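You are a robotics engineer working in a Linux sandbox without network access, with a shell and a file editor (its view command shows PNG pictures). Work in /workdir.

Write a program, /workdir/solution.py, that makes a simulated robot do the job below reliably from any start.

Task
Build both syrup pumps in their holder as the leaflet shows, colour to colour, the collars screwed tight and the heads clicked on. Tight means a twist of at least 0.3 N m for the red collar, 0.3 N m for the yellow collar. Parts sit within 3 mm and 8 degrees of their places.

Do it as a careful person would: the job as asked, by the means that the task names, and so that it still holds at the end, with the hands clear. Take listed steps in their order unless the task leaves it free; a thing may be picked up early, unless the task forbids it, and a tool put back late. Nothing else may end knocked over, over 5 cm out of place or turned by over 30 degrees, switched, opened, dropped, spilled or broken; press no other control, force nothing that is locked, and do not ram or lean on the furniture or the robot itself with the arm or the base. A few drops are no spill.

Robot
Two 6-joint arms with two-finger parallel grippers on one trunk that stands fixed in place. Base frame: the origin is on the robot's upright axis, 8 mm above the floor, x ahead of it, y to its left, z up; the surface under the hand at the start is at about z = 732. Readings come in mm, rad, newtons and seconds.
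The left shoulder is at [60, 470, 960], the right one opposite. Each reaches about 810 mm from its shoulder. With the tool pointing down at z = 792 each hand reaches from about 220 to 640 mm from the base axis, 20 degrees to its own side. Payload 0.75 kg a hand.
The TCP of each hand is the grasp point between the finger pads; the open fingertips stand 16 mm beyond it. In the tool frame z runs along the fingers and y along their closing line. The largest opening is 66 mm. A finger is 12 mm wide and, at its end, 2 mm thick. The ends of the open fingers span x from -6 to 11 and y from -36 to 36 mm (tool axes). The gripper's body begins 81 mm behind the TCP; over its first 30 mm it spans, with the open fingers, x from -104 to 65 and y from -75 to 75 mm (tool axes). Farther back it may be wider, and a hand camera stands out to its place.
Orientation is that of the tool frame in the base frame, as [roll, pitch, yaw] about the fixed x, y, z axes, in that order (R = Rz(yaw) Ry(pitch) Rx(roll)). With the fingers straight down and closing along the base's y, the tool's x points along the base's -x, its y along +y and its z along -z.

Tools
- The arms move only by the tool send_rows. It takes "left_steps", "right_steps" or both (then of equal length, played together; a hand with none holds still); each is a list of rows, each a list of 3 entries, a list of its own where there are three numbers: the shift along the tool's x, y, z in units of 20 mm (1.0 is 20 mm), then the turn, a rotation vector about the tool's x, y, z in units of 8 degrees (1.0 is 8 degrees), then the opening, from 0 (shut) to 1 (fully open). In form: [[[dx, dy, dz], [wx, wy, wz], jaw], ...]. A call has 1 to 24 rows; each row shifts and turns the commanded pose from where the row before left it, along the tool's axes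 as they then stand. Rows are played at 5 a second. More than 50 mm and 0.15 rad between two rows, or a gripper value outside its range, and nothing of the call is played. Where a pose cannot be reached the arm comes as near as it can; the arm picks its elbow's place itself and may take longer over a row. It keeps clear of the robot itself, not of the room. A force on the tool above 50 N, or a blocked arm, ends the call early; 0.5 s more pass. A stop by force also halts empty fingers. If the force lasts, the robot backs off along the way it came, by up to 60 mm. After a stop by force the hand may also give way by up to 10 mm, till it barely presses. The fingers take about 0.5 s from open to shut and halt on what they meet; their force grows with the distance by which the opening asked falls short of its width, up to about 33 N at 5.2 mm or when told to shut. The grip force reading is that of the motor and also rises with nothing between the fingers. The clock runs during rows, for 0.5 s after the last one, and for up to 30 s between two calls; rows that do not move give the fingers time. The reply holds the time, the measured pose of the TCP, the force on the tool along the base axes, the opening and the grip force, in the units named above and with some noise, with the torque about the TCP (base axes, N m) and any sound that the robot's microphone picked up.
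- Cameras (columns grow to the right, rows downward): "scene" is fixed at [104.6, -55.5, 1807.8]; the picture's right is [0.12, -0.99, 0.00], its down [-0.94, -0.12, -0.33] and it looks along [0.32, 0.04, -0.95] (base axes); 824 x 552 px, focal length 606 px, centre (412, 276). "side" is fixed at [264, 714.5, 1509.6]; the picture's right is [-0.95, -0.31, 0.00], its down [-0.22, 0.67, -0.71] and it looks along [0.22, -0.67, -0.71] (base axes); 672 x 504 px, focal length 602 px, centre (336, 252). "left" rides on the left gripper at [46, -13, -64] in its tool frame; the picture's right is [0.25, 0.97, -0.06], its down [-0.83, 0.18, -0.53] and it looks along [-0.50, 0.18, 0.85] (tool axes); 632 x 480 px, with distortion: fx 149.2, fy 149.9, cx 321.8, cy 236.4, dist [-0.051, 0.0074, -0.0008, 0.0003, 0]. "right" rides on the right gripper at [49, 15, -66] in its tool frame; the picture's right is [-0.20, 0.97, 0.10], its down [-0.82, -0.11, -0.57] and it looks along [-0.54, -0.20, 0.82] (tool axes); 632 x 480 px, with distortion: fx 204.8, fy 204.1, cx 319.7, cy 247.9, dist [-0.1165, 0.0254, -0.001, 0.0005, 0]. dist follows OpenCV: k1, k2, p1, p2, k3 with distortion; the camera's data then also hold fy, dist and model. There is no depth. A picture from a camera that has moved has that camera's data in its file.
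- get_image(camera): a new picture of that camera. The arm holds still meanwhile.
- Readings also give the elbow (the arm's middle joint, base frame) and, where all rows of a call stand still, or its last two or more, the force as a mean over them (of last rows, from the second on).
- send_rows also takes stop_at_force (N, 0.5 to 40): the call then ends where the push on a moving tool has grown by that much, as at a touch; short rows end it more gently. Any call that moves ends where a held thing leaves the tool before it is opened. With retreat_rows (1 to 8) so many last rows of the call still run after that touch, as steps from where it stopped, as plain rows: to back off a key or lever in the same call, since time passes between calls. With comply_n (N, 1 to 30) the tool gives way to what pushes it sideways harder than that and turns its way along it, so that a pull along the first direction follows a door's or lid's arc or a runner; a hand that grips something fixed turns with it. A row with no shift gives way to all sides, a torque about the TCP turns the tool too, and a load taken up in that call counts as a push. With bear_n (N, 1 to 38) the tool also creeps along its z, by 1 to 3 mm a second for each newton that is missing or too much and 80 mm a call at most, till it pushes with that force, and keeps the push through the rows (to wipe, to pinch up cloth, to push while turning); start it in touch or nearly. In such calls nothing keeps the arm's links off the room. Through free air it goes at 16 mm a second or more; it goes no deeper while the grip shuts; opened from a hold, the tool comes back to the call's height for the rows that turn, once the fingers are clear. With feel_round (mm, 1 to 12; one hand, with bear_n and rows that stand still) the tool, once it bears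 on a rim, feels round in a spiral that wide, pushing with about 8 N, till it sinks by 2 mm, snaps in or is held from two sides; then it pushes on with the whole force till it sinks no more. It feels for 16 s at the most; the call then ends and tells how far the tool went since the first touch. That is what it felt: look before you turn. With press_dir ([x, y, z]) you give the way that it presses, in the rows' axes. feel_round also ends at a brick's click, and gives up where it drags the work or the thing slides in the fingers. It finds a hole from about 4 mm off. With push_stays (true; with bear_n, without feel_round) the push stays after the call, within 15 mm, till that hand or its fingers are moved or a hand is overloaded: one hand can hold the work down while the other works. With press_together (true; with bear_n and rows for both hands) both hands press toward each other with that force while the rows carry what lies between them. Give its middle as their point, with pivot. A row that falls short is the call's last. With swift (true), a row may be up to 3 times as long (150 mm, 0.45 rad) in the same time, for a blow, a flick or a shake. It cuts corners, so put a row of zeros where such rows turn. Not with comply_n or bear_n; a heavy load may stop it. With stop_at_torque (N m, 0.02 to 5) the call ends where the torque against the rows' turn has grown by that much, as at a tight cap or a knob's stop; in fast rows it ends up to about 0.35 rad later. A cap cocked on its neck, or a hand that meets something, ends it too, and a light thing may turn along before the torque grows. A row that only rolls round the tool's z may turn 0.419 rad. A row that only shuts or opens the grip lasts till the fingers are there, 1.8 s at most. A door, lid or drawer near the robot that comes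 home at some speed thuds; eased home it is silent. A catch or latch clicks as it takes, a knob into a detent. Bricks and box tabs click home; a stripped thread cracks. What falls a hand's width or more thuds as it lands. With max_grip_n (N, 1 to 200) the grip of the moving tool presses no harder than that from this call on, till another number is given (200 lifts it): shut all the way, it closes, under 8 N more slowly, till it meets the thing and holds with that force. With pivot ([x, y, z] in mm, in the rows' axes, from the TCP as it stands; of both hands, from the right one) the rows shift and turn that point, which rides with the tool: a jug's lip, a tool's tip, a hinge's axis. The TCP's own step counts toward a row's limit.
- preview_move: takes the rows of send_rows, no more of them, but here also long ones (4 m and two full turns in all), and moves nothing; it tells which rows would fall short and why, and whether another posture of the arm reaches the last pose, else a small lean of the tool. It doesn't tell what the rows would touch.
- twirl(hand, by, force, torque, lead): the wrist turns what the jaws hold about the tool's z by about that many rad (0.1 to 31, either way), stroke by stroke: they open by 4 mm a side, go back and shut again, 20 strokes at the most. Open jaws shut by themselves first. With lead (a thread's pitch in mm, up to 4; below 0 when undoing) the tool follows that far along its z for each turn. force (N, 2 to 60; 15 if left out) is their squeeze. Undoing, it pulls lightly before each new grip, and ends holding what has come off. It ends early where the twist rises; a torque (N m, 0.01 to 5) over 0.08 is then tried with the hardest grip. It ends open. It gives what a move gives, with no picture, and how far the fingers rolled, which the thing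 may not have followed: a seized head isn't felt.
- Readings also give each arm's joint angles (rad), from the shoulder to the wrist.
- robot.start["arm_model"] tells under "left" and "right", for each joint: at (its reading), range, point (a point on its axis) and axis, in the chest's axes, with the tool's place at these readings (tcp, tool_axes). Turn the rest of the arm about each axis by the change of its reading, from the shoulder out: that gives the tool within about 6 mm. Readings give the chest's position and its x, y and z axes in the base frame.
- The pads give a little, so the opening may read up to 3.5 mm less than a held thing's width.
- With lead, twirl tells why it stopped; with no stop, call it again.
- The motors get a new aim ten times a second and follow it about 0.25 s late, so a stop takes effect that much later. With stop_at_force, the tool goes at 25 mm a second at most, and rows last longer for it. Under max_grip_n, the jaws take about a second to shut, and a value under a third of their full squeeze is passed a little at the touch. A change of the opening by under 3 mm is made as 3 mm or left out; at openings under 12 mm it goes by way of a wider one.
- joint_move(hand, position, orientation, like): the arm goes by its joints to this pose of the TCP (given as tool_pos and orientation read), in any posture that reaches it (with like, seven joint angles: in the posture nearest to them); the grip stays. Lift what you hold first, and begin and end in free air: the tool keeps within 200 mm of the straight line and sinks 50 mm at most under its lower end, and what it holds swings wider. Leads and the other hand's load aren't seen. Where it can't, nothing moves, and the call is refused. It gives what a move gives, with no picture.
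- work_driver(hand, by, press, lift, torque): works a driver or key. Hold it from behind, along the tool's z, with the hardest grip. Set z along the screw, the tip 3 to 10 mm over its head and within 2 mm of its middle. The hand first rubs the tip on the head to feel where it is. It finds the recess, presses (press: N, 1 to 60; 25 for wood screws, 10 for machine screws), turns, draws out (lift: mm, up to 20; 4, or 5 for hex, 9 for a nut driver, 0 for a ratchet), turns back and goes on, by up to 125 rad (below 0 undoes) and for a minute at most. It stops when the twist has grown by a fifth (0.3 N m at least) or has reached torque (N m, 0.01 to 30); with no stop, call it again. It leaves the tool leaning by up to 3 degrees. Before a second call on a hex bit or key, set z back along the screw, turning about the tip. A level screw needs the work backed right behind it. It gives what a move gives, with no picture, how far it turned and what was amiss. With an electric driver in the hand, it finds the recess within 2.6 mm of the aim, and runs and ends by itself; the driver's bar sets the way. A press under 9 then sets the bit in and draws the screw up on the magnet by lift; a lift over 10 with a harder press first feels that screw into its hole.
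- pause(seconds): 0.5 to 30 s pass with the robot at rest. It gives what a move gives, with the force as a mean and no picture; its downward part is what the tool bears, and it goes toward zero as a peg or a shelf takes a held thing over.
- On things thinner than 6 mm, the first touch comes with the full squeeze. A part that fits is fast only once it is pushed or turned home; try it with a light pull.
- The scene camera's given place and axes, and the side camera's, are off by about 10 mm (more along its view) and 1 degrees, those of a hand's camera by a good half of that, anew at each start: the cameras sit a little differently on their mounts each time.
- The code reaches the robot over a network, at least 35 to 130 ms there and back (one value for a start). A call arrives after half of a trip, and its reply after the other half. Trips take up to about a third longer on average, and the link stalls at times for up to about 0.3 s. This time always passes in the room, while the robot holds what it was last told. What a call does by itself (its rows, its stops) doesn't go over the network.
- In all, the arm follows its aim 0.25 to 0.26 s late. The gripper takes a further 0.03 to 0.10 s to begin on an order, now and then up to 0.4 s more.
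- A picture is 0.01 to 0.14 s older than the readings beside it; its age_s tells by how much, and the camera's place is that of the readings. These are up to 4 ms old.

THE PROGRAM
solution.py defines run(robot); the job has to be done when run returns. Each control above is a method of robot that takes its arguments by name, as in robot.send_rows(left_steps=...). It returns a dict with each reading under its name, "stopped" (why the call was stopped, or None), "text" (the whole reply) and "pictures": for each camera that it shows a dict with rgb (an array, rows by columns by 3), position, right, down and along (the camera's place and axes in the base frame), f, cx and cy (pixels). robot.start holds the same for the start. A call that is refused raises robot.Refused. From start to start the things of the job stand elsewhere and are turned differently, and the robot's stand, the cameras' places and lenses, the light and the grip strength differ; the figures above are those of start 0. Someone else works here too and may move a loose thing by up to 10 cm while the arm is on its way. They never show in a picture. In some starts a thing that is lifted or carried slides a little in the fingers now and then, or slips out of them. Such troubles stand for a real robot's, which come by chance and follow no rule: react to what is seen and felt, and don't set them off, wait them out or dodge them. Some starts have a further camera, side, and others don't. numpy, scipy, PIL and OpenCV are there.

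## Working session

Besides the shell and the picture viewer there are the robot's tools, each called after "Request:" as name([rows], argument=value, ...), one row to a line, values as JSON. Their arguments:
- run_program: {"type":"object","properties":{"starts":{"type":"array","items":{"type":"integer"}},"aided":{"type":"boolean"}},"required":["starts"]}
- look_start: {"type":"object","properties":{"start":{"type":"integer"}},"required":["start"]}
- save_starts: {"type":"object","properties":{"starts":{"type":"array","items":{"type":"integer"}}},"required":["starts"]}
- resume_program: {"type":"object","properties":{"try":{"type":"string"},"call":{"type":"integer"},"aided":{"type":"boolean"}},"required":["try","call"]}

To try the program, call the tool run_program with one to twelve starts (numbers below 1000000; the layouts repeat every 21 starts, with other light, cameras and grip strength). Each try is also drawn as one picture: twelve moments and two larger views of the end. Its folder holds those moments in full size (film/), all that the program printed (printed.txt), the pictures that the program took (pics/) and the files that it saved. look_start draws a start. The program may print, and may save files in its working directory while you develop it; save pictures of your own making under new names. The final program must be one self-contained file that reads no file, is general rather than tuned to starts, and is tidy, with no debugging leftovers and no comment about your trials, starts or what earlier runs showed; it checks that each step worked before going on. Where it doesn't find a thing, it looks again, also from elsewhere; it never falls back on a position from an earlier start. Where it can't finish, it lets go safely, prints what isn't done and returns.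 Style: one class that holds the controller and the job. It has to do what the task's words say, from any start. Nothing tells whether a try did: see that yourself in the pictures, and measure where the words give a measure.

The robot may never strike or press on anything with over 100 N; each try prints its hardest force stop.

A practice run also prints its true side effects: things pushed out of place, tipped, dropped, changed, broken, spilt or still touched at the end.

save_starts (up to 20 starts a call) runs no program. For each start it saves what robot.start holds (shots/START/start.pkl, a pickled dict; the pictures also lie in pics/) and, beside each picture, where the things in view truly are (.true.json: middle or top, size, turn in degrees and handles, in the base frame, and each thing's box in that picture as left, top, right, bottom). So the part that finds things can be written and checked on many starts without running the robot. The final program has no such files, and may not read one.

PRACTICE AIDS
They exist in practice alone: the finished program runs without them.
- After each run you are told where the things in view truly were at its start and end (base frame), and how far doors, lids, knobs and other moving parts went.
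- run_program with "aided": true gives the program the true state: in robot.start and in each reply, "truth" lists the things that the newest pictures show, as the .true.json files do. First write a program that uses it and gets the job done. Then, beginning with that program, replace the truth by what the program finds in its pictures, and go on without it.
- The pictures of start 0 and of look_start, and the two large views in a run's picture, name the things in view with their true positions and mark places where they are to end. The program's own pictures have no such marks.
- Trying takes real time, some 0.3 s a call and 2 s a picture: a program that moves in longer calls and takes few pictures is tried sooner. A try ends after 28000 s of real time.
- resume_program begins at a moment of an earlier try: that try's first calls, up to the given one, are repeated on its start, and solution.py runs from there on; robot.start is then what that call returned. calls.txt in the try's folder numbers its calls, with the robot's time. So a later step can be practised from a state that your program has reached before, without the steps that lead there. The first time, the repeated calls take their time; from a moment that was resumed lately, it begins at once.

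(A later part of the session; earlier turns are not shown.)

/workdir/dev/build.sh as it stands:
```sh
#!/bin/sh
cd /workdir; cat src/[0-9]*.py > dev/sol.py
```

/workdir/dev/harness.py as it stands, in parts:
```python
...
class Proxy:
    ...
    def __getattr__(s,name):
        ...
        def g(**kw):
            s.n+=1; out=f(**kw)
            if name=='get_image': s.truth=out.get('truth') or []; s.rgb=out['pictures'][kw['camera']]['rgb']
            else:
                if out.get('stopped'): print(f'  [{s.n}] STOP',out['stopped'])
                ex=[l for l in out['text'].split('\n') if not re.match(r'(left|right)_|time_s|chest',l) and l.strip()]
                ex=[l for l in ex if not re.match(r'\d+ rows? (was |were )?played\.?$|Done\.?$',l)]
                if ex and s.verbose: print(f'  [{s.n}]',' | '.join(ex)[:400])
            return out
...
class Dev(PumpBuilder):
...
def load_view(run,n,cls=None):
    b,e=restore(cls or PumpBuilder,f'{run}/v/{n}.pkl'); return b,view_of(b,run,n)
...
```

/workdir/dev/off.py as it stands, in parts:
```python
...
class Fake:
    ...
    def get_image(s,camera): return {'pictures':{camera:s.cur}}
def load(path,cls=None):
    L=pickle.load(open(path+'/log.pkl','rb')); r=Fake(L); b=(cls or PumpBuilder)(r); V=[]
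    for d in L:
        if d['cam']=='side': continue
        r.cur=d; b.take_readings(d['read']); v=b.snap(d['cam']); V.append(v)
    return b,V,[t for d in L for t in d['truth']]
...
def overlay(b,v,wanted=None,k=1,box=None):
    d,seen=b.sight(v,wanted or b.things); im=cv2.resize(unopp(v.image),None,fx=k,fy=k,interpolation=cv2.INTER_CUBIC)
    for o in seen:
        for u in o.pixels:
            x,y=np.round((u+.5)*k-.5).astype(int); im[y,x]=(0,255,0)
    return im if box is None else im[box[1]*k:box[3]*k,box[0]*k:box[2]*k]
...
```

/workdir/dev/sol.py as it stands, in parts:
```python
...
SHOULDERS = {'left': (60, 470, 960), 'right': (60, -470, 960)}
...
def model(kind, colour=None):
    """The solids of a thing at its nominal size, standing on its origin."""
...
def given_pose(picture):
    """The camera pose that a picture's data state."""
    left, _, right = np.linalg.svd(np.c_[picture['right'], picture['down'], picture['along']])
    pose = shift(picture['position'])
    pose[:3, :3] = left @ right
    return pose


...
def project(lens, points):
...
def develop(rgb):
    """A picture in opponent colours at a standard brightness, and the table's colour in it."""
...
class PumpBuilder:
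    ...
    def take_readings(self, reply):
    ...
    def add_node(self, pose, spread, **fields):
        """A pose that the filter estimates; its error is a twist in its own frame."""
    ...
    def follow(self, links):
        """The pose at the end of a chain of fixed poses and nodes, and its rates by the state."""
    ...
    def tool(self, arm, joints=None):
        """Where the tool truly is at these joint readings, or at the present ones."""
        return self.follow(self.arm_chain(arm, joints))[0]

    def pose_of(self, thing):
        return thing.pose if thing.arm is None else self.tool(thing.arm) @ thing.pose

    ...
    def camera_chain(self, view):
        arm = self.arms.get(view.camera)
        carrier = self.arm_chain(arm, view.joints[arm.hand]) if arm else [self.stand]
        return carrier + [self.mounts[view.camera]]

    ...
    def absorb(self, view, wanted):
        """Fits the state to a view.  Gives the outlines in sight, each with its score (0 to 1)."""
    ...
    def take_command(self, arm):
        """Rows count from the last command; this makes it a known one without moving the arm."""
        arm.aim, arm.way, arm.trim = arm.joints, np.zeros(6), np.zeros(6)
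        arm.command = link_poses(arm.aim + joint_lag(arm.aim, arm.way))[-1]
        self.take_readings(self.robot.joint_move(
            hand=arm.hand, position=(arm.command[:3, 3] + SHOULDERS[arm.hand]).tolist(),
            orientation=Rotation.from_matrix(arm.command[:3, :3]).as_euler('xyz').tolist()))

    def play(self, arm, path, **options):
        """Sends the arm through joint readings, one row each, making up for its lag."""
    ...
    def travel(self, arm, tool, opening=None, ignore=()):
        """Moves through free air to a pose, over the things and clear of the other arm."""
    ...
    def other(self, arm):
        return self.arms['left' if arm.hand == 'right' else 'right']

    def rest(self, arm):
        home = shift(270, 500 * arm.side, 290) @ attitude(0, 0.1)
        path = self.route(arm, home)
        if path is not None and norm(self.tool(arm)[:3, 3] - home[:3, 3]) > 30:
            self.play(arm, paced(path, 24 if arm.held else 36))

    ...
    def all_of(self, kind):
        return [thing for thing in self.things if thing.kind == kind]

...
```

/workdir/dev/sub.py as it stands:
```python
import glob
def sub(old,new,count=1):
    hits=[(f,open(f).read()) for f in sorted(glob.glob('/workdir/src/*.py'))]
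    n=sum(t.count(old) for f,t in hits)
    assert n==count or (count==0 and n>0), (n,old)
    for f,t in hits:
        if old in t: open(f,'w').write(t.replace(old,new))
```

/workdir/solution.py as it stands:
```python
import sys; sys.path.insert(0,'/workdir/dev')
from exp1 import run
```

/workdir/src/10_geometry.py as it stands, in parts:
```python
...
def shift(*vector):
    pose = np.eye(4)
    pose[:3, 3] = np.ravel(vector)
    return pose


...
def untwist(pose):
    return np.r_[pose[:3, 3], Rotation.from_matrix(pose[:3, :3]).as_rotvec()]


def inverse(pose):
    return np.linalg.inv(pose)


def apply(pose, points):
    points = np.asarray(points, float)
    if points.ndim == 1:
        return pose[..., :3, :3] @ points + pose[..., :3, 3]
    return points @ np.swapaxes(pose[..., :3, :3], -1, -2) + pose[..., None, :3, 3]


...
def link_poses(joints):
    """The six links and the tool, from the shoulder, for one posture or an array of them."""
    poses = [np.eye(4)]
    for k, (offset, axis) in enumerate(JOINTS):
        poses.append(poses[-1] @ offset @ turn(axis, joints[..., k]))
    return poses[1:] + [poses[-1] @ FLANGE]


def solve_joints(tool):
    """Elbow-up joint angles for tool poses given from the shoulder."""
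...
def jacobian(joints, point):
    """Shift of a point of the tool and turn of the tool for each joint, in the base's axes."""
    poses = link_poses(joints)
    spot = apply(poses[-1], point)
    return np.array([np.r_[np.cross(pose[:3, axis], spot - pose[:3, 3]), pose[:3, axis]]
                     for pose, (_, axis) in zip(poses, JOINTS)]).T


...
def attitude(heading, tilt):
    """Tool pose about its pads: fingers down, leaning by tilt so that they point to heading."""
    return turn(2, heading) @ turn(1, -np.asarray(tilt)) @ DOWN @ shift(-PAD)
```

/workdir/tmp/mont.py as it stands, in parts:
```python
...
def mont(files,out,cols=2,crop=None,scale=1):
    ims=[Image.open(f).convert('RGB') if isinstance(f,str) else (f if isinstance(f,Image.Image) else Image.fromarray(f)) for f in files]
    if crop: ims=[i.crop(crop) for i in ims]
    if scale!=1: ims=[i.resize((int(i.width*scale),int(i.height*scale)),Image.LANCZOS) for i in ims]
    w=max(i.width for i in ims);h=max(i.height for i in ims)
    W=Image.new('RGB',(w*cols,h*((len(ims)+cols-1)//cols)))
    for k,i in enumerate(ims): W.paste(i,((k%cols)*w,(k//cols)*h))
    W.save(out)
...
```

```bash
cd /workdir; sed -i "s/r'(left|right)_|time_s|chest'/r'(left|right)(_| joints allow)|time_s|chest'/" dev/harness.py; grep -v "joints allow" runs/009_start1/printed.txt | grep -v "fing" | cut -c1-220; cat > dev/show.py <<'E'
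import sys; sys.path.insert(0,'/workdir/dev')
from harness import *
import glob
# show.py run kind half n1 n2 ... : crops around the held/nearest thing, with overlay after absorbing
run=glob.glob(f'/workdir/runs/{sys.argv[1]}*')[0] if '/' not in sys.argv[1] else sys.argv[1]; kind=sys.argv[2]; half=int(sys.argv[3]); ims=[]
for n in sys.argv[4:]:
    raw=n.endswith('r'); pre=n.endswith('p'); n=int(n.rstrip('rp'))
    b,v=load_view(run,n); W=[t for t in b.things if t.kind!='leaflet']
    if not pre: R=b.absorb(v,W); print(n,v.camera,' '.join(f'{o.thing.kind[:4]}{o.score:.2f}' for o in R))
    k=max(1,round(210/half)) if half else 1
    im=cv2.resize(np.clip(v.rgb*(120/np.percentile(v.rgb,70)),0,255).astype(np.uint8),None,fx=k,fy=k,interpolation=cv2.INTER_CUBIC) if raw else overlay(b,v,k=k)
    if half:
        C=b.follow(b.camera_chain(v))[0]; t=min(b.all_of(kind),key=lambda t:min(norm(b.pose_of(t)[:2,3]-b.tool(a)[:2,3]) for a in b.arms.values()))
        u=np.clip(project(v.lens,apply(inverse(C)@b.pose_of(t),model(t.kind,t.colour).middle*b.scale*(1.6 if kind in('barrel','bottle') else 1))),half,v.lens.size-half).astype(int)
        im=im[(u[1]-half)*k:(u[1]+half)*k,(u[0]-half)*k:(u[0]+half)*k]
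    ims.append(im)
mont(ims,'/workdir/tmp/a.png',min(len(ims),4 if half else 3))
E
```

```text
holder 0.7517992008745523 [515.07 -32.77   0.     0.     0.    -0.12]
lag [-1.3  -0.38  3.55 -2.91 -3.67  5.35]
lag [ 2.84 -1.21  1.8   0.3  -1.37 -3.44]
lag [-2.09  2.34 -3.71  3.17  3.5   0.55]
lag [ 0.13  2.06 -2.15 -6.98 -3.22  1.3 ]
lag [ 0.7   7.02 -8.95  0.56  6.24  4.36]
lag [-0.78  4.35 -5.93 -6.24 -1.62  1.42]
lag [-0.69  0.84 -3.3   2.27  3.18 -1.49]
lag [ 0.55  2.75 -3.33 -1.8   3.45  6.36]
lag [ 2.61  0.94  1.7  -3.6  -3.81 -2.62]
lag [ 0.41  0.36 -0.98  6.77 -0.68 -4.92]
lag [ 0.63  3.55 -3.19  0.08  3.79 -1.4 ]
lag [-1.06  0.5  -1.28  4.43 -1.72 -1.04]
CHECKPOINT 33 survey
plan bottle -1.955436792878769 left 25.0
  look 35 left *bott0.74 bottle est [451.6 210.4 794.9] base z -0.0 axis [-0.3 -0. ] true-est [-0.6 -0.4  0.1] size [53.0, 53.0, 100.0] z [  0.2 101.2] yaw 5.0
  settle True 5 [ 1.47 -0.73  1.76 -3.86 -2.31  1.12]
  look 42 left spri0.00 *bott0.57 bottle est [451.6 210.4 795.1] base z -0.0 axis [-0.3 -0. ] true-est [-0.6 -0.4 -0.1] size [53.0, 53.0, 100.0] z [  0. 101.] yaw 5.0
  settle False 7 [-0.65 -1.99  0.88  6.32 -2.2  -4.52]
  look 51 left *bott0.60 bottle est [451.6 210.4 795. ] base z -0.0 axis [-0.3 -0. ] true-est [-0.6 -0.4  0. ] size [53.0, 53.0, 100.0] z [  0.1 101.1] yaw 5.0
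grip 33.0 34.12182548080085 32.8
lifted 33.0 [  0.71  -1.74  -3.6  -16.8    4.87  21.34]
  look 54 left *bott0.62 bottle est [452.6 211.6 838.8] base z 43.8 axis [-0.6  0.3] true-est [-0.6  0.4  0.2] size [53.0, 53.0, 100.0] z [ 44.2 144.2] yaw 6.0
in hand [-2.08  0.49 -2.42 -0.44  0.07  0.39]
watch (np.int64(1), np.int64(3), np.int64(9))
  look 57 right *bott0.76 bottle est [522.   21.  860.4] base z 64.9 axis [ 0.5 -0.9] true-est [-1.  -1.  -0.4] size [53.0, 53.0, 100.0] z [ 63.6 165.6] yaw -7.0
  look 58 left *bott0.48 bottle est [521.9  20.7 860.5] base z 65.1 axis [ 0.5 -0.9] true-est [-0.9 -0.7 -0.5] size [53.0, 53.0, 100.0] z [ 63.7 165.7] yaw -7.0
  settle False 7 [ 1.97 -3.08  7.54 -1.95 -5.24 -1.32]
  look 67 right *bott0.82 bottle est [520.   21.8 835.7] base z 40.0 axis [ 0.4 -0.5] true-est [-0.  -0.8 -0.7] size [53.0, 53.0, 100.0] z [ 39.4 140.4] yaw -7.0
  look 68 left *bott0.49 bottle est [519.9  21.5 835.7] base z 40.0 axis [ 0.4 -0.4] true-est [-0.9 -0.5 -0.7] size [53.0, 53.0, 100.0] z [ 39.4 140.4] yaw -7.0
  settle False 7 [ 0.96 -4.2  -0.27  1.87 -2.58 -2.12]
  [76]  off aim [1.7 0.3 3.8] z 134.9 F [ 0.6 -0.9  1.4] T [0.15 0.17 0.05] w 33.0
  [77]  off aim [1.5 0.2 3.6] z 114.8 F [ 0.5 -0.7  2.8] T [0.09 0.19 0.03] w 33.0
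  look 78 right *bott0.80 bottle est [523.   20.2 803.5] base z 7.7 axis [-0.  0.] true-est [-1.  -0.2 -0.5] size [53.0, 53.0, 100.0] z [  6.3 107.3] yaw -7.0
  look 79 left *bott0.49 bottle est [523.   20.1 803.5] base z 7.7 axis [0.  0.1] true-est [-1.  -0.1 -0.5] size [53.0, 53.0, 100.0] z [  6.2 107.2] yaw -7.0
  look 82 right *bott0.80 bottle est [522.7  19.5 800.4] base z 4.4 axis [-0.1 -0.5] true-est [-0.7  0.5 -0.4] size [53.0, 53.0, 100.0] z [  3.1 104.1] yaw -8.0
  look 83 left *bott0.68 bottle est [522.4  19.9 800. ] base z 4.1 axis [-0.3  0. ] true-est [-0.4  0.1  0. ] size [53.0, 53.0, 100.0] z [  3.2 104.2] yaw -8.0
CHECKPOINT 83 bottle
plan barrel -2.2468073933544055 left 29.999999999999996
  look 85 left *barr0.75 barrel est [499.9 323.4 798.1] base z 0.0 axis [-0.  -0.1] true-est [ 0.1  0.6 -1.1] size [33.0, 32.0, 105.0] z [ -0.8 104.2] yaw 1.0
  settle True 0 [ 2.95  0.76 -0.55 -0.96 -0.23  4.15]
  look 87 left *barr0.55 barrel est [499.9 323.4 798. ] base z 0.0 axis [-0.  -0.1] true-est [ 0.1  0.6 -1. ] size [33.0, 32.0, 105.0] z [ -0.7 104.3] yaw 1.0
  settle True 0 [ 1.72  2.06 -4.52  4.63  2.77 -0.95]
  look 89 left *barr0.44 barrel est [499.9 323.4 797.9] base z 0.0 axis [-0.  -0.1] true-est [ 0.1  0.6 -0.9] size [33.0, 32.0, 105.0] z [ -0.7 104.3] yaw 1.0
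grip 23.9 25.572188154505888 33.5
lifted 23.9 [ -0.09  -4.01   8.32 -11.2   -4.51   5.59]
  look 92 left *barr0.00 barrel est [501.3 324.6 842.8] base z 45.0 axis [ 0.  -0.4] true-est [ 0.7  1.4 -0.8] size [33.0, 32.0, 105.0] z [ 43.4 149.4] yaw 0.0
in hand [-0.03 -1.13  0.45  0.01  0.19 -0.01]
watch (np.int64(1), np.int64(3), np.int64(10))
  look 95 right *barr0.53 hold0.27 barrel est [522.4  23.4 928.1] base z 130.5 axis [-0.1 -2.9] true-est [-0.4 -1.4 -0.1] size [33.0, 32.0, 105.0] z [129.5 235.5] yaw 12.0
  look 96 left *barr0.43 barrel est [522.6  22.3 928.2] base z 130.5 axis [-0.3 -2. ] true-est [-0.6 -0.3 -0.2] size [33.0, 32.0, 105.0] z [129.5 235.5] yaw 12.0
  settle False 7 [ 2.12 -4.06 13.11  1.38 -3.57  2.49]
  look 105 right *barr0.62 hold0.02 barrel est [520.8  22.3 901.9] base z 104.3 axis [ 0.2 -0.8] true-est [-0.8 -0.3  0.1] size [33.0, 32.0, 105.0] z [103.5 208.5] yaw 12.0
  look 106 left *barr0.00 barrel est [520.7  22.3 901.9] base z 104.3 axis [ 0.2 -0.8] true-est [-0.7 -0.3  0.1] size [33.0, 32.0, 105.0] z [103.5 208.5] yaw 12.0
  settle False 7 [ 4.06 -3.46  1.21  0.63 -5.46  0.46]
  settle False 7 [-1.19 -2.28  6.92 -0.17  5.83  0.26]
  look 122 right *barr0.53 hold0.35 barrel est [520.8  23.  865.2] base z 67.6 axis [ 0.2 -0.6] true-est [ 0.2 -0.  -0.2] size [33.0, 32.0, 105.0] z [ 66.6 172.6] yaw 12.0
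  look 123 left *barr0.48 barr0.35 barrel est [520.7  22.8 865.3] base z 67.6 axis [ 0.2 -0.6] true-est [ 0.3  0.2 -0.3] size [33.0, 32.0, 105.0] z [ 66.6 172.6] yaw 12.0
  settle False 7 [ 0.16 -0.25  1.55 -0.56 -1.49 -4.88]
  [131]  off aim [ 0.4 -0.1 -2.3] z 163.1 F [ 1.6 -1.7  1.9] T [0.11 0.16 0.02] w 23.9
  [132]  off aim [0.1 0.6 0.1] z 145.5 F [ 1.3 -0.8  2.6] T [ 0.19  0.1  -0.05] w 23.9
  [133]  off aim [0.5 0.  0.3] z 126.7 F [ 0.3 -1.4  2.8] T [ 0.15  0.14 -0.02] w 23.9
  look 134 right *barr0.77 barrel est [522.9  19.8 811.4] base z 13.8 axis [-0.4  0.2] true-est [ 0.1  0.2 -0.4] size [33.0, 32.0, 105.0] z [ 12.7 118.7] yaw 12.0
  look 135 left *barr0.00 barrel est [522.9  19.8 811.4] base z 13.8 axis [-0.4  0.2] true-est [ 0.1 -0.8 -0.4] size [33.0, 32.0, 105.0] z [ 12.7 118.7] yaw 12.0
  look 138 right *barr0.80 barrel est [522.6  18.6 810.7] base z 13.2 axis [-0.2 -0.9] true-est [-0.6  1.4 -0.7] size [33.0, 32.0, 105.0] z [ 12.7 117.7] yaw 13.0
  look 139 left rack0.15 rack0.16 bott0.12 *barr0.09 plun0.07 spri0.23 coll0.09 bott0.35 hold0.08 barrel est [522.6  18.5 810.7] base z 13.2 axis [-0.2 -0.9] true-est [-0.6  1.5 -0.7] size [33.0, 32.0, 105.0] z [ 12.7 11
CHECKPOINT 139 barrel
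```

```bash
cd /workdir; python dev/show.py 009 barrel 105 89r 92r 92 95r 105 122r 138r 139; python - <<'E'
import sys; sys.path.insert(0,'tmp')
E
sed -n 59,66p runs/009_start1/calls.txt | cut -c1-300
```

```text
89 left rack0.80 barr0.43 plun0.92 spri0.57 spri0.00 coll0.82 head0.46 hold0.81
92 left rack0.85 barr0.00 plun0.95 head0.56 bott0.89 ball0.93 head0.70 hold0.71
92 left rack0.85 barr0.00 plun0.95 head0.56 bott0.89 ball0.93 head0.70 hold0.71
95 right rack0.74 barr0.52 plun0.94 spri0.25 spri0.59 coll0.78 bott0.72 ball0.96 hold0.29
105 right rack0.74 barr0.62 plun0.94 spri0.32 spri0.57 coll0.78 bott0.72 ball0.96 hold0.02
122 right rack0.76 barr0.54 plun0.94 spri0.36 spri0.59 coll0.81 bott0.60 ball0.95 hold0.35
138 right rack0.73 barr0.81 plun0.93 spri0.26 spri0.58 coll0.72 bott0.60 ball0.95 hold0.40
139 left rack0.12 rack0.33 bott0.10 barr0.13 barr0.14 plun0.05 spri0.22 coll0.08 bott0.20 ball0.20 head0.00 hold0.09
59 108.0 s send_rows
60 108.9 s send_rows
61 109.9 s send_rows
62 110.9 s send_rows
63 111.8 s send_rows
64 112.8 s send_rows
65 113.8 s send_rows
66 114.7 s send_rows
```

View /workdir/tmp/a.png

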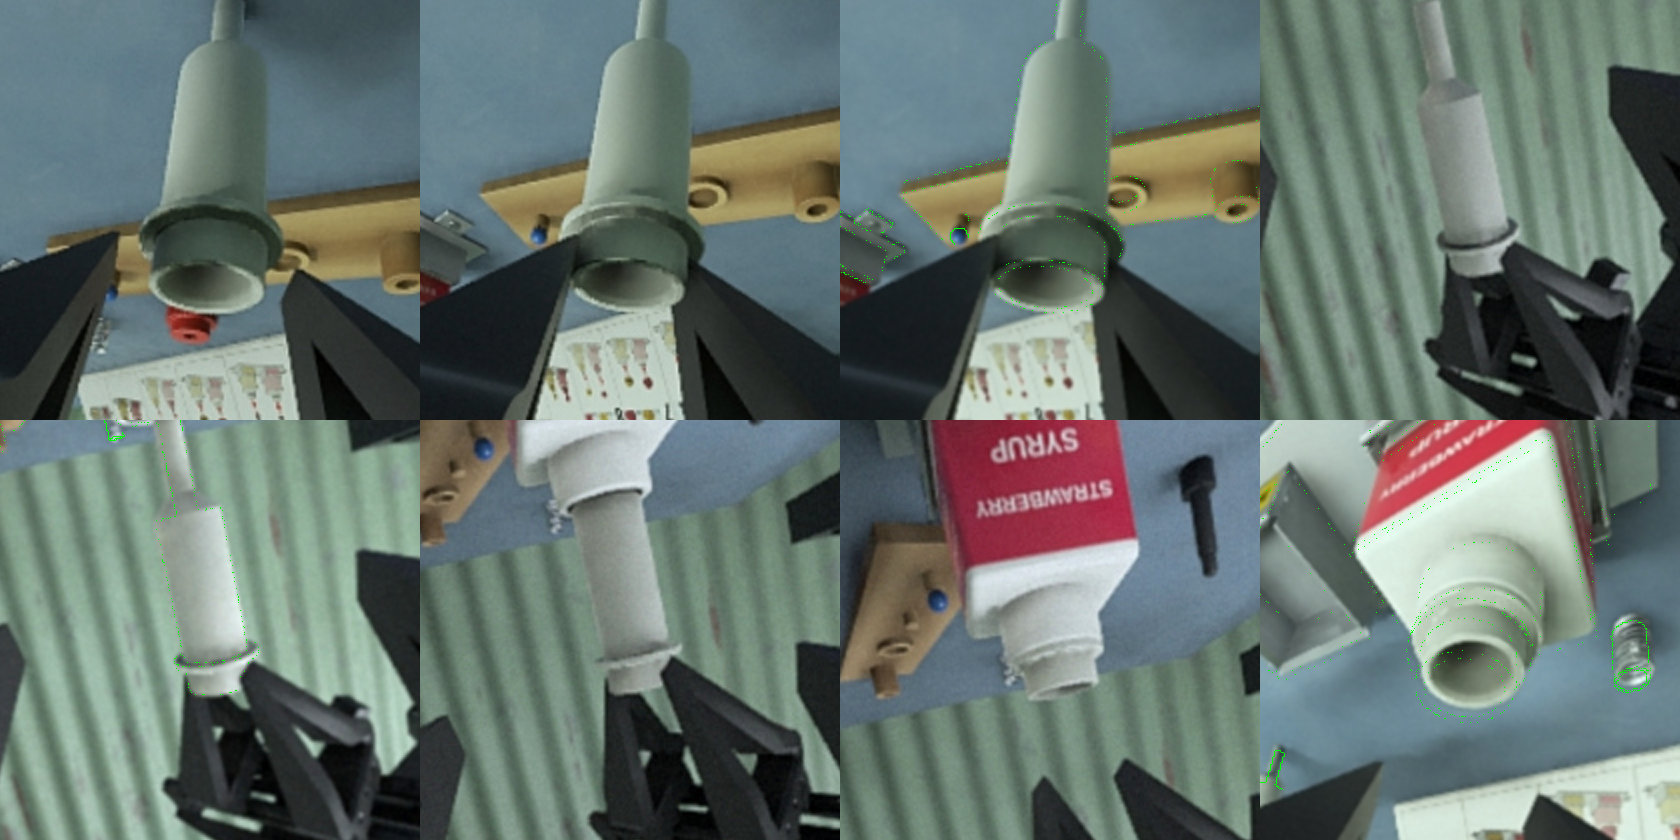

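```bash
cd /workdir; ls runs/009_start1/pics | head -5; ls runs/009_start1/pics | wc -l; cat > tmp/t3.py <<'E'
import sys; sys.path.insert(0,'/workdir/dev')
from harness import *
import glob
run='runs/009_start1'; ns=sorted(int(os.path.basename(f)[:-4]) for f in glob.glob(run+'/v/*.pkl')); js=sorted(f for f in glob.glob(run+'/pics/*.json') if 'true' not in f and not os.path.basename(f).startswith('000'))
print(len(ns),len(js)); M={}
for n,f in zip(ns,js):
    d,L,e=pickle.load(open(f'{run}/v/{n}.pkl','rb')); p=json.load(open(f)); c=e['camera']
    if c=='scene': M={k:v.pose for k,v in d['mounts'].items()}; continue
    T=shift(SHOULDERS[c])@link_poses(e['joints'][c])[-1]; T2=given_pose(p)@inverse(M[c]); print(n,c,p.get('age_s'),(T2-T)[:3,3],(solve_joints(inverse(shift(SHOULDERS[c]))@T2)-e['joints'][c])*1e3)
E
python tmp/t3.py
```

```text
000_left.json
000_left.png
000_right.json
000_right.png
000_scene.json
86
39 39
7 left 0.025 [-0.02  0.14  0.04] [ 1.25  0.42 -0.82 -1.81  1.39  2.85]
9 left 0.027 [-0.19  0.03  0.36] [ 0.3  -1.52  0.96 -0.47 -0.42 -0.54]
12 left 0.029 [-0.07 -0.26  0.21] [-0.04  1.3  -2.68 -1.25  3.12 -1.31]
14 left 0.05 [-0.01  0.09  0.01] [ 1.39 -0.05 -0.23 -4.95  0.56  4.63]
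16 left 0.022 [ 0.09 -0.07  0.27] [ 1.14  1.87 -3.85 -2.89  4.15  1.46]
18 left 0.045 [-0.05  0.16  0.12] [ 0.71 -1.31  1.53 -1.17 -1.29  0.55]
21 right 0.032 [-0.1  -0.26 -0.36] [-0.65  0.17  0.94 -0.01 -0.45 -1.08]
23 right 0.028 [-0.28 -0.12 -0.27] [-0.19  0.18  0.64 -0.26  0.55  0.82]
26 right 0.049 [0.09 0.05 0.11] [-0.27  1.48 -2.61  0.61  2.85 -0.22]
28 right 0.05 [ 0.39 -0.22 -0.29] [-1.65  0.5   0.34  3.13 -1.3  -2.96]
30 right 0.049 [-0.12 -0.04 -0.16] [-0.73  0.1   0.62  2.35  0.06 -1.58]
32 right 0.043 [-0.12 -0.24 -0.16] [-0.97 -0.49  1.35  1.69 -0.43 -0.38]
35 left 0.041 [ 0.07 -0.25  0.08] [ 0.41 -0.07  0.08 -2.97 -1.45  1.95]
42 left 0.023 [0.13 0.1  0.08] [ 0.8  -0.17  0.01 -2.29 -0.4   3.04]
51 left 0.028 [ 0.23 -0.17  0.02] [ 1.15  0.36 -0.59 -6.   -1.04  5.83]
54 left 0.029 [0.17 0.2  0.23] [ 2.3  -0.17 -1.17 -8.03  1.5   8.5 ]
57 right 0.028 [ 0.22  0.27 -0.18] [ 0.03  2.1  -3.07 -0.53  1.42  2.46]
58 left 0.031 [-0.11 -0.02  0.22] [ 0.66  0.57 -2.21 -3.09  2.56  2.22]
67 right 0.022 [ 0.22  0.27 -0.18] [ 0.03  2.1  -3.07 -0.53  1.42  2.46]
68 left 0.025 [-0.08  0.19  0.12] [ 1.13 -2.13  3.85 -3.76 -3.06  2.89]
78 right 0.048 [ 0.22  0.27 -0.18] [-0.16  2.74 -5.28 -3.89  2.74  5.32]
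79 left 0.041 [ 0.09 -0.06 -0.03] [ 0.28 -0.06  0.39 -0.93 -1.13 -0.45]
82 right 0.039 [ 0.22  0.27 -0.18] [-0.16  2.74 -5.28 -3.89  2.74  5.32]
83 left 0.049 [-0.12 -0.09  0.25] [ 0.33 -0.88  0.95 -2.18 -0.81  1.51]
85 left 0.05 [-0.11  0.21  0.21] [ 1.99  0.54 -1.26 -3.24  4.42  3.95]
87 left 0.043 [-0.09  0.25 -0.06] [ 1.53  0.35  0.12 -3.02  1.76  2.39]
89 left 0.035 [-0.   -0.08 -0.02] [ 0.09  0.63 -1.17  0.7   1.89 -1.35]
92 left 0.041 [-0.21  0.17  0.05] [ 1.15  0.06 -0.14 -1.71  2.36  0.97]
95 right 0.026 [0.14 0.07 0.22] [-0.15  1.77 -4.24 -1.37  2.63  4.05]
96 left 0.043 [-0.17  0.08  0.1 ] [ 0.54 -0.99  1.46 -2.33 -0.47  1.18]
105 right 0.037 [0.14 0.07 0.22] [-0.15  1.79 -4.28 -1.39  2.67  4.05]
106 left 0.04 [-0.31  0.38 -0.04] [ 0.61 -0.25 -0.26 -1.87  3.15 -0.26]
122 right 0.041 [0.13 0.06 0.23] [-0.16  1.81 -4.29 -1.34  2.73  4.  ]
123 left 0.034 [-0.16 -0.06  0.13] [ 0.32  0.09 -0.8  -2.32  1.5   0.97]
134 right 0.039 [0.03 0.06 0.23] [-0.09  1.4  -3.47 -1.14  2.54  3.49]
135 left 0.022 [-0.03 -0.16  0.32] [ 0.44 -0.14 -0.71 -3.24  0.71  3.12]
138 right 0.046 [ 0.13 -0.04  0.23] [-0.33  1.62 -3.92 -1.28  2.8   3.66]
139 left 0.046 [ 0.81 -0.47  2.53] [ 1.01 -3.57  0.92 -3.37 -5.5   2.08]
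```

```bash
cd /workdir; python - <<'E'
import sys; sys.path.insert(0,'dev')
from sub import sub
sub('''            arm.joints = solve_joints(inverse(shift(SHOULDERS[hand])) @ arm.read)
''','''            angles = np.delete(reply[f'{hand}_joint angles'], 2)
            angles[[0, 3, 5]] *= -arm.side
            arm.joints = sharpened(angles, inverse(shift(SHOULDERS[hand])) @ arm.read, 150)
''')
sub('''def joint_lag(''','''def sharpened(joints, tool, lever):
    """Rounded joint readings improved by a tool pose whose turns count as at this lever."""
    now, weights = link_poses(joints)[-1], np.repeat((1, lever), 3)
    rates = weights[:, None] * jacobian(joints, np.zeros(3))
    error = weights * np.r_[(tool - now)[:3, 3], untwist(tool @ inverse(now))[3:]]
    return joints + np.linalg.solve(rates.T @ rates + 100 ** 2 * np.eye(6), rates.T @ error)


def joint_lag(''')
sub('''        image, table = develop(self.robot.get_image(camera=camera)['pictures'][camera]['rgb'])
''','''        picture = self.robot.get_image(camera=camera)['pictures'][camera]
        if camera in self.arms:
            tool = given_pose(picture) @ inverse(self.mounts[camera].given)
            self.arms[camera].joints = sharpened(self.arms[camera].joints,
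                                                 inverse(shift(SHOULDERS[camera])) @ tool, 1500)
        image, table = develop(picture['rgb'])
''')
sub("self.add_node(pose, np.repeat(spread, 3))","self.add_node(pose, np.repeat(spread, 3), given=pose)")
E
dev/build.sh
cat > dev/exp2.py <<'E'
from harness import *
def run(robot):
    np.set_printoptions(precision=1,suppress=True,linewidth=200)
    b=Dev(Proxy(robot)); a=b.arms['left']; b.take_command(a); b.take_command(b.other(a)); b.rest(b.other(a))
    T=shift(520,20,180)@attitude(-.75,.5); b.travel(a,T); q0=a.aim.copy()
    def raw():
        q=np.delete(b.reply['left_joint angles'],2); q[[0,3,5]]*=-1; return (q-q0)*1e3
    def rep(tag):
        r=raw(); p=a.read[:3,3].copy(); b.take_readings(b.robot.pause(seconds=.7)); print(tag,'cmd',(solve_joints(a.command)-q0)*1e3,'meas',r,'after',raw()-r,a.read[:3,3]-p)
    rep('arr')
    for j,st in ((1,5),(2,4),(4,3),(0,1.5),(3,3)):
        for d in [1]*5+[-1]*(12 if j==1 else 8)+[1]*(7 if j==1 else 3):
            a.trim[j]+=d*st*1e-3; b.play(a,[a.aim]); rep(f'J{j+1}')
E
echo "import sys; sys.path.insert(0,'/workdir/dev')
from exp2 import run" > solution.py
```

```text
(no output)
```

Request:
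run_program(starts=[1], aided=true)

```text
start 1: the program ran to its end; ended at 190 s after 181 calls; force stops 0; side effects: none; picture: runs/010_start1/film.png
truly, at the start (base frame, mm): strawberry bottle middle [451.0, 210.0, 795.0], turned 5.0 degrees; pump barrel middle [500.0, 324.0, 797.0], turned 1.0 degrees; valve ball middle [570.0, 154.0, 772.0], turned -116.0 degrees; pump spring middle [533.0, 413.0, 761.0], turned -178.0 degrees; pump plunger middle [415.0, 128.0, 773.0], turned 13.0 degrees; mango bottle middle [377.0, -530.0, 795.0], turned 2.0 degrees; pump barrel middle [612.0, -251.0, 797.0], turned -127.0 degrees; valve ball middle [490.0, -215.0, 772.0], turned -90.0 degrees; pump spring middle [632.0, 40.0, 761.0], turned 122.0 degrees; pump plunger middle [348.0, -346.0, 773.0], turned 149.0 degrees; red collar middle [658.0, 145.0, 760.0], turned 152.0 degrees; red pump head middle [315.0, -102.0, 757.0], turned 60.0 degrees; yellow collar middle [735.0, -407.0, 760.0], turned -1.0 degrees; yellow pump head middle [405.0, -69.0, 757.0], turned -154.0 degrees; drying rack middle [490.0, -306.0, 763.0], turned -90.0 degrees; drying rack middle [611.0, 235.0, 763.0], turned -116.0 degrees
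truly, at the end (base frame, mm): strawberry bottle middle [451.0, 210.0, 795.0], turned 5.0 degrees; pump barrel middle [500.0, 324.0, 797.0], turned 1.0 degrees; valve ball middle [570.0, 154.0, 772.0], turned -116.0 degrees; pump spring middle [533.0, 413.0, 761.0], turned -178.0 degrees; pump plunger middle [415.0, 128.0, 773.0], turned 13.0 degrees; mango bottle middle [377.0, -530.0, 795.0], turned 2.0 degrees; pump barrel middle [612.0, -251.0, 797.0], turned -127.0 degrees; valve ball middle [490.0, -215.0, 772.0], turned -90.0 degrees; pump spring middle [632.0, 40.0, 761.0], turned 122.0 degrees; pump plunger middle [348.0, -346.0, 773.0], turned 149.0 degrees; red collar middle [658.0, 145.0, 760.0], turned 152.0 degrees; red pump head middle [315.0, -102.0, 757.0], turned 60.0 degrees; yellow collar middle [735.0, -407.0, 760.0], turned -1.0 degrees; yellow pump head middle [405.0, -69.0, 757.0], turned -154.0 degrees; drying rack middle [611.0, 235.0, 763.0], turned -116.0 degrees; leaflet middle [842.0, -25.0, 873.0], turned -91.0 degrees
  2.5  -5.7   2. ] meas [ 1.8  6.4 -2.8  6.1 -6.4  0. ] after [0. 0. 0. 0. 0. 0.] [0. 0. 0.]
J1 cmd [ -2.9 -10.6 -14.5   2.5  -5.7   2. ] meas [-1.2  6.4 -2.8  7.1 -5.4 -2. ] after [0. 0. 0. 0. 0. 0.] [0. 0. 0.]
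J1 cmd [ -1.4 -10.6 -14.5   2.5  -5.7   2. ] meas [-1.2  6.4 -2.8  7.1 -5.4 -2. ] after [0. 0. 0. 0. 0. 0.] [0. 0. 0.]
J1 cmd [  0.1 -10.6 -14.5   2.5  -5.7   2. ] meas [-1.2  6.4 -2.8  7.1 -5.4 -2. ] after [0. 0. 0. 0. 0. 0.] [0. 0. 0.]
J1 cmd [  1.6 -10.6 -14.5   2.5  -5.7   2. ] meas [-1.2  6.4 -5.8  6.1 -1.4 -2. ] after [0. 0. 0. 0. 0. 0.] [0.  0.  0.1]
J4 cmd [  1.6 -10.6 -14.5   5.5  -5.7   2. ] meas [-1.2  6.4 -5.8  6.1 -1.4 -2. ] after [0. 0. 0. 0. 0. 0.] [0. 0. 0.]
J4 cmd [  1.6 -10.6 -14.5   8.5  -5.7   2. ] meas [-1.2  6.4 -5.8  6.1 -1.4  0. ] after [0. 0. 0. 0. 0. 0.] [0. 0. 0.]
J4 cmd [  1.6 -10.6 -14.5  11.5  -5.7   2. ] meas [-1.2  6.4 -9.8  9.1  3.6  0. ] after [0. 0. 0. 0. 0. 0.] [0. 0. 0.]
J4 cmd [  1.6 -10.6 -14.5  14.5  -5.7   2. ] meas [-1.2  6.4 -9.8  9.1  3.6  0. ] after [0. 0. 0. 0. 0. 0.] [0. 0. 0.]
J4 cmd [  1.6 -10.6 -14.5  17.5  -5.7   2. ] meas [-1.2  6.4 -2.8 16.1 -6.4  0. ] after [0. 0. 2. 0. 0. 0.] [ 0.   0.  -0.1]
J4 cmd [  1.6 -10.6 -14.5  14.5  -5.7   2. ] meas [-1.2  6.4 -2.8 16.1 -6.4  0. ] after [0. 0. 0. 0. 0. 0.] [0. 0. 0.]
J4 cmd [  1.6 -10.6 -14.5  11.5  -5.7   2. ] meas [-1.2  6.4 -2.8 16.1 -6.4  0. ] after [0. 0. 0. 0. 0. 0.] [0. 0. 0.]
J4 cmd [  1.6 -10.6 -14.5   8.5  -5.7   2. ] meas [-1.2  6.4 -2.8 16.1 -5.4  0. ] after [0. 0. 0. 0. 0. 0.] [ 0.   0.  -0.1]
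J4 cmd [  1.6 -10.6 -14.5   5.5  -5.7   2. ] meas [-1.2  6.4 -2.8  4.1 -5.4  2. ] after [2. 0. 0. 0. 0. 0.] [0.1 0.1 0. ]
J4 cmd [  1.6 -10.6 -14.5   2.5  -5.7   2. ] meas [ 0.8  6.4 -2.8  4.1 -5.4  2. ] after [0. 0. 0. 0. 0. 0.] [0. 0. 0.]
J4 cmd [  1.6 -10.6 -14.5  -0.5  -5.7   2. ] meas [ 0.8  6.4 -2.8  4.1 -5.4  2. ] after [0. 0. 0. 0. 0. 0.] [0. 0. 0.]
J4 cmd [  1.6 -10.6 -14.5  -3.5  -5.7   2. ] meas [ 0.8  6.4 -4.8 -6.9 -5.4  5. ] after [0. 0. 0. 0. 0. 2.] [0.3 0.3 0. ]
J4 cmd [  1.6 -10.6 -14.5  -6.5  -5.7   2. ] meas [ 0.8  6.4 -4.8 -6.9 -5.4  7. ] after [0. 0. 0. 0. 0. 0.] [0. 0. 0.]
J4 cmd [  1.6 -10.6 -14.5  -3.5  -5.7   2. ] meas [ 0.8  6.4 -4.8 -6.9 -5.4  7. ] after [0. 0. 0. 0. 0. 0.] [0. 0. 0.]
J4 cmd [  1.6 -10.6 -14.5  -0.5  -5.7   2. ] meas [ 0.8  6.4 -4.8 -6.9 -5.4  7. ] after [0. 0. 0. 0. 0. 0.] [ 0.2  0.2 -0.1]
J4 cmd [  1.6 -10.6 -14.5   2.5  -5.7   2. ] meas [ 0.8  6.4 -7.8 -2.9  0.6  7. ] after [0. 0. 0. 0. 0. 0.] [0. 0. 0.]
```

```bash
cd /workdir; grep cmd runs/010_start1/printed.txt | head -62 | sed 's/  */ /g'
```

```text
arr cmd [ 1.6 -10.6 -14.5 2.5 -5.7 2. ] meas [-1.2 -0.6 -5.8 4.1 7.6 -3. ] after [0. 2. 0. 0. 0. 0.] [ 0.1 -0.1 0. ]
J2 cmd [ 1.6 -5.6 -14.5 2.5 -5.7 2. ] meas [-1.2 1.4 -5.8 4.1 -3.4 -3. ] after [0. 0. 0. 0. 0. 0.] [0. 0. 0.]
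J2 cmd [ 1.6 -0.6 -14.5 2.5 -5.7 2. ] meas [-1.2 6.4 -2.8 4.1 -1.4 -3. ] after [0. 0. 0. 0. 0. 0.] [ 0. 0. -0.2]
J2 cmd [ 1.6 4.4 -14.5 2.5 -5.7 2. ] meas [ 0.8 6.4 -2.8 4.1 -5.4 -3. ] after [0. 0. 2. 0. 0. 0.] [-0.1 0.1 -0.5]
J2 cmd [ 1.6 9.4 -14.5 2.5 -5.7 2. ] meas [ 0.8 18.4 -2.8 4.1 -1.4 -3. ] after [ 0. 2. -2. 0. 0. 0.] [ 0.1 -0.1 -0.2]
J2 cmd [ 1.6 14.4 -14.5 2.5 -5.7 2. ] meas [ 0.8 20.4 -2.8 4.1 -6.4 -3. ] after [0. 0. 0. 0. 0. 0.] [0. 0. 0.]
J2 cmd [ 1.6 9.4 -14.5 2.5 -5.7 2. ] meas [ 0.8 20.4 -2.8 4.1 -3.4 -3. ] after [ 0. 0. -3. 0. 4. 0.] [0.1 0. 0.7]
J2 cmd [ 1.6 4.4 -14.5 2.5 -5.7 2. ] meas [ 0.8 20.4 -7.8 2.1 1.6 -3. ] after [0. 0. 0. 0. 0. 0.] [ 0. -0.1 0. ]
J2 cmd [ 1.6 -0.6 -14.5 2.5 -5.7 2. ] meas [ 0.8 20.4 -7.8 2.1 -1.4 -3. ] after [0. 0. 0. 0. 0. 0.] [0. 0. 0.]
J2 cmd [ 1.6 -5.6 -14.5 2.5 -5.7 2. ] meas [ -1.2 20.4 -10.8 2.1 3.6 -3. ] after [0. 0. 0. 0. 0. 0.] [0. 0. 0.1]
J2 cmd [ 1.6 -10.6 -14.5 2.5 -5.7 2. ] meas [-1.2 20.4 -9.8 2.1 -1.4 -3. ] after [0. 0. 0. 0. 0. 0.] [ 0. 0. -0.1]
J2 cmd [ 1.6 -15.6 -14.5 2.5 -5.7 2. ] meas [-1.2 20.4 -9.8 2.1 -1.4 -3. ] after [0. 0. 0. 0. 0. 0.] [0. 0. 0.]
J2 cmd [ 1.6 -20.6 -14.5 2.5 -5.7 2. ] meas [-1.2 20.4 -9.8 4.1 0.6 -3. ] after [ 0. -2. 2. 0. -6. 0.] [ 0.6 -0.4 1. ]
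J2 cmd [ 1.6 -25.6 -14.5 2.5 -5.7 2. ] meas [-1.2 18.4 -9.8 6.1 1.6 -3. ] after [0. 0. 0. 0. 0. 0.] [0. 0. 0.1]
J2 cmd [ 1.6 -30.6 -14.5 2.5 -5.7 2. ] meas [-1.2 6.4 -7.8 4.1 -5.4 -3. ] after [0. 0. 2. 0. 0. 0.] [ 0. 0. -0.1]
J2 cmd [ 1.6 -35.6 -14.5 2.5 -5.7 2. ] meas [-1.2 6.4 -7.8 4.1 0.6 -3. ] after [0. 0. 0. 0. 0. 0.] [0. 0. 0.]
J2 cmd [ 1.6 -40.6 -14.5 2.5 -5.7 2. ] meas [-1.2 -2.6 -5.8 2.1 -3.4 -3. ] after [ 0. -3. 1. 0. -3. 0.] [ 0.2 -0.2 0.9]
J2 cmd [ 1.6 -45.6 -14.5 2.5 -5.7 2. ] meas [-1.2 -5.6 -4.8 2.1 -3.4 -3. ] after [0. 0. 0. 0. 0. 0.] [0. 0. 0.]
J2 cmd [ 1.6 -40.6 -14.5 2.5 -5.7 2. ] meas [-1.2 -5.6 -2.8 2.1 -8.4 -3. ] after [0. 0. 0. 2. 0. 0.] [0.2 0.2 0. ]
J2 cmd [ 1.6 -35.6 -14.5 2.5 -5.7 2. ] meas [ -1.2 -5.6 -2.8 4.1 -10.4 -3. ] after [0. 0. 0. 0. 5. 0.] [-0.7 0.7 -0.6]
J2 cmd [ 1.6 -30.6 -14.5 2.5 -5.7 2. ] meas [-1.2 -5.6 -2.8 4.1 -6.4 -3. ] after [0. 0. 0. 0. 0. 0.] [0. 0. 0.]
J2 cmd [ 1.6 -25.6 -14.5 2.5 -5.7 2. ] meas [ 0.8 -5.6 -2.8 4.1 -6.4 -2. ] after [0. 0. 0. 0. 0. 0.] [0. 0. 0.1]
J2 cmd [ 1.6 -20.6 -14.5 2.5 -5.7 2. ] meas [ 0.8 -5.6 -5.8 2.1 -3.4 -2. ] after [0. 0. 0. 0. 0. 0.] [0. 0. 0.]
J2 cmd [ 1.6 -15.6 -14.5 2.5 -5.7 2. ] meas [ 0.8 -5.6 -7.8 2.1 1.6 0. ] after [0. 0. 0. 0. 2. 0.] [0. 0. 0.1]
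J2 cmd [ 1.6 -10.6 -14.5 2.5 -5.7 2. ] meas [ 0.8 -2.6 -7.8 4.1 1.6 0. ] after [0. 0. 0. 0. 0. 0.] [0. 0. 0.]
J3 cmd [ 1.6 -10.6 -10.5 2.5 -5.7 2. ] meas [ 0.8 -0.6 -4.8 4.1 -8.4 0. ] after [0. 0. 0. 0. 0. 0.] [0. 0. 0.]
J3 cmd [ 1.6 -10.6 -6.5 2.5 -5.7 2. ] meas [ 0.8 1.4 -4.8 4.1 -3.4 0. ] after [0. 0. 0. 0. 0. 0.] [0. 0. 0.]
J3 cmd [ 1.6 -10.6 -2.5 2.5 -5.7 2. ] meas [ 0.8 1.4 -2.8 4.1 -3.4 0. ] after [0. 0. 0. 0. 0. 0.] [0. 0. 0.]
J3 cmd [ 1.6 -10.6 1.5 2.5 -5.7 2. ] meas [ 0.8 2.4 -2.8 4.1 -1.4 0. ] after [0. 0. 0. 0. 0. 0.] [0. 0. 0.]
J3 cmd [ 1.6 -10.6 5.5 2.5 -5.7 2. ] meas [ 0.8 1.4 11.2 4.1 -5.4 0. ] after [0. 0. 0. 0. 0. 0.] [ 0. 0. -0.1]
J3 cmd [ 1.6 -10.6 1.5 2.5 -5.7 2. ] meas [ 0.8 2.4 11.2 4.1 -5.4 0. ] after [0. 0. 0. 0. 0. 0.] [0. 0. 0.]
J3 cmd [ 1.6 -10.6 -2.5 2.5 -5.7 2. ] meas [0.8 2.4 4.2 2.1 1.6 0. ] after [0. 0. 0. 0. 0. 0.] [0. 0. 0.]
J3 cmd [ 1.6 -10.6 -6.5 2.5 -5.7 2. ] meas [ 0.8 2.4 -4.8 2.1 5.6 0. ] after [0. 0. 0. 0. 0. 0.] [0. 0. 0.]
J3 cmd [ 1.6 -10.6 -10.5 2.5 -5.7 2. ] meas [ 0.8 4.4 -9.8 0.1 5.6 0. ] after [0. 0. 0. 0. 0. 0.] [ 0. -0.1 0. ]
J3 cmd [ 1.6 -10.6 -14.5 2.5 -5.7 2. ] meas [ 0.8 6.4 -17.8 0.1 8.6 2. ] after [ 0. 0. 0. 0. -3. 0.] [ 0.5 -0.6 0.4]
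J3 cmd [ 1.6 -10.6 -18.5 2.5 -5.7 2. ] meas [ 0.8 6.4 -17.8 0.1 5.6 2. ] after [0. 0. 0. 0. 0. 0.] [0. 0. 0.]
J3 cmd [ 1.6 -10.6 -22.5 2.5 -5.7 2. ] meas [ 0.8 6.4 -17.8 -0.9 5.6 2. ] after [0. 0. 0. 0. 0. 0.] [-0.1 0. 0. ]
J3 cmd [ 1.6 -10.6 -26.5 2.5 -5.7 2. ] meas [ 0.8 6.4 -17.8 -0.9 1.6 2. ] after [0. 0. 0. 0. 0. 0.] [0. 0. 0.]
J3 cmd [ 1.6 -10.6 -22.5 2.5 -5.7 2. ] meas [ 0.8 6.4 -14.8 -0.9 -6.4 4. ] after [0. 0. 2. 0. 0. 0.] [ 0. 0. -0.1]
J3 cmd [ 1.6 -10.6 -18.5 2.5 -5.7 2. ] meas [ 0.8 6.4 -14.8 0.1 1.6 4. ] after [0. 0. 0. 0. 0. 0.] [0. 0. 0.]
J3 cmd [ 1.6 -10.6 -14.5 2.5 -5.7 2. ] meas [ 0.8 6.4 -9.8 0.1 -1.4 4. ] after [0. 0. 2. 0. 0. 0.] [ 0. 0.1 -0.4]
J5 cmd [ 1.6 -10.6 -14.5 2.5 -2.7 2. ] meas [ 0.8 6.4 -2.8 2.1 -6.4 4. ] after [0. 0. 0. 0. 0. 0.] [0. 0. 0.]
J5 cmd [ 1.6 -10.6 -14.5 2.5 0.3 2. ] meas [ 0.8 6.4 -0.8 2.1 -6.4 4. ] after [0. 0. 0. 0. 0. 0.] [0. 0. 0.]
J5 cmd [ 1.6 -10.6 -14.5 2.5 3.3 2. ] meas [ 0.8 6.4 -0.8 -2.9 3.6 4. ] after [0. 0. 0. 0. 0. 0.] [0. 0. 0.]
J5 cmd [ 1.6 -10.6 -14.5 2.5 6.3 2. ] meas [ 0.8 6.4 -0.8 -2.9 3.6 4. ] after [0. 0. 0. 0. 0. 0.] [0. 0. 0.]
J5 cmd [ 1.6 -10.6 -14.5 2.5 9.3 2. ] meas [ 0.8 6.4 -0.8 2.1 5.6 5. ] after [0. 0. 0. 0. 0. 0.] [0. 0. 0.]
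J5 cmd [ 1.6 -10.6 -14.5 2.5 6.3 2. ] meas [ 0.8 6.4 -0.8 2.1 7.6 5. ] after [0. 0. 0. 0. 0. 0.] [0. 0. 0.]
J5 cmd [ 1.6 -10.6 -14.5 2.5 3.3 2. ] meas [ 0.8 6.4 -4.8 2.1 8.6 5. ] after [0. 0. 0. 0. 0. 0.] [0. 0. 0.]
J5 cmd [ 1.6 -10.6 -14.5 2.5 0.3 2. ] meas [ 0.8 6.4 -4.8 2.1 1.6 5. ] after [0. 0. 0. 0. 0. 0.] [0. 0. 0.]
J5 cmd [ 1.6 -10.6 -14.5 2.5 -2.7 2. ] meas [ 0.8 6.4 -4.8 2.1 1.6 5. ] after [0. 0. 0. 0. 0. 0.] [0. 0. 0.]
J5 cmd [ 1.6 -10.6 -14.5 2.5 -5.7 2. ] meas [ 0.8 6.4 -7.8 2.1 -1.4 5. ] after [0. 0. 0. 0. 0. 0.] [0. 0. 0.1]
J5 cmd [ 1.6 -10.6 -14.5 2.5 -8.7 2. ] meas [ 0.8 6.4 -7.8 2.1 -1.4 5. ] after [0. 0. 0. 0. 0. 0.] [0. 0. 0.]
J5 cmd [ 1.6 -10.6 -14.5 2.5 -11.7 2. ] meas [ 0.8 6.4 -7.8 2.1 -1.4 5. ] after [0. 0. 0. 0. 0. 0.] [0. 0. 0.]
J5 cmd [ 1.6 -10.6 -14.5 2.5 -14.7 2. ] meas [ 0.8 6.4 -7.8 2.1 -5.4 5. ] after [0. 0. 0. 0. 0. 0.] [0. 0. 0.]
J5 cmd [ 1.6 -10.6 -14.5 2.5 -11.7 2. ] meas [ 0.8 6.4 -7.8 2.1 -5.4 5. ] after [0. 0. 0. 0. 0. 0.] [0. 0. 0.]
J5 cmd [ 1.6 -10.6 -14.5 2.5 -8.7 2. ] meas [ 0.8 6.4 -7.8 2.1 -5.4 5. ] after [0. 0. 0. 0. 0. 0.] [0. 0. 0.]
J5 cmd [ 1.6 -10.6 -14.5 2.5 -5.7 2. ] meas [ 0.8 6.4 -7.8 2.1 -5.4 5. ] after [0. 0. 0. 0. 0. 0.] [0. 0. 0.]
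J1 cmd [ 3.1 -10.6 -14.5 2.5 -5.7 2. ] meas [ 0.8 6.4 -2.8 0.1 -8.4 5. ] after [ 0. 0. 0. 0. -2. 0.] [ 0.1 -0.1 0.1]
J1 cmd [ 4.6 -10.6 -14.5 2.5 -5.7 2. ] meas [ 1.8 6.4 -2.8 0.1 -10.4 2. ] after [0. 0. 0. 0. 0. 0.] [ 0.4 0.1 -0.3]
J1 cmd [ 6.1 -10.6 -14.5 2.5 -5.7 2. ] meas [ 3.8 6.4 -2.8 0.1 -10.4 2. ] after [0. 0. 0. 0. 0. 0.] [0.3 0.5 0.2]
J1 cmd [ 7.6 -10.6 -14.5 2.5 -5.7 2. ] meas [ 5.8 6.4 -2.8 0.1 -10.4 2. ] after [0. 0. 0. 0. 0. 0.] [0. 0. 0.]
J1 cmd [ 9.1 -10.6 -14.5 2.5 -5.7 2. ] meas [ 7.8 6.4 -2.8 0.1 -10.4 5. ] after [0. 0. 0. 0. 0. 0.] [0. 0. 0.]
```

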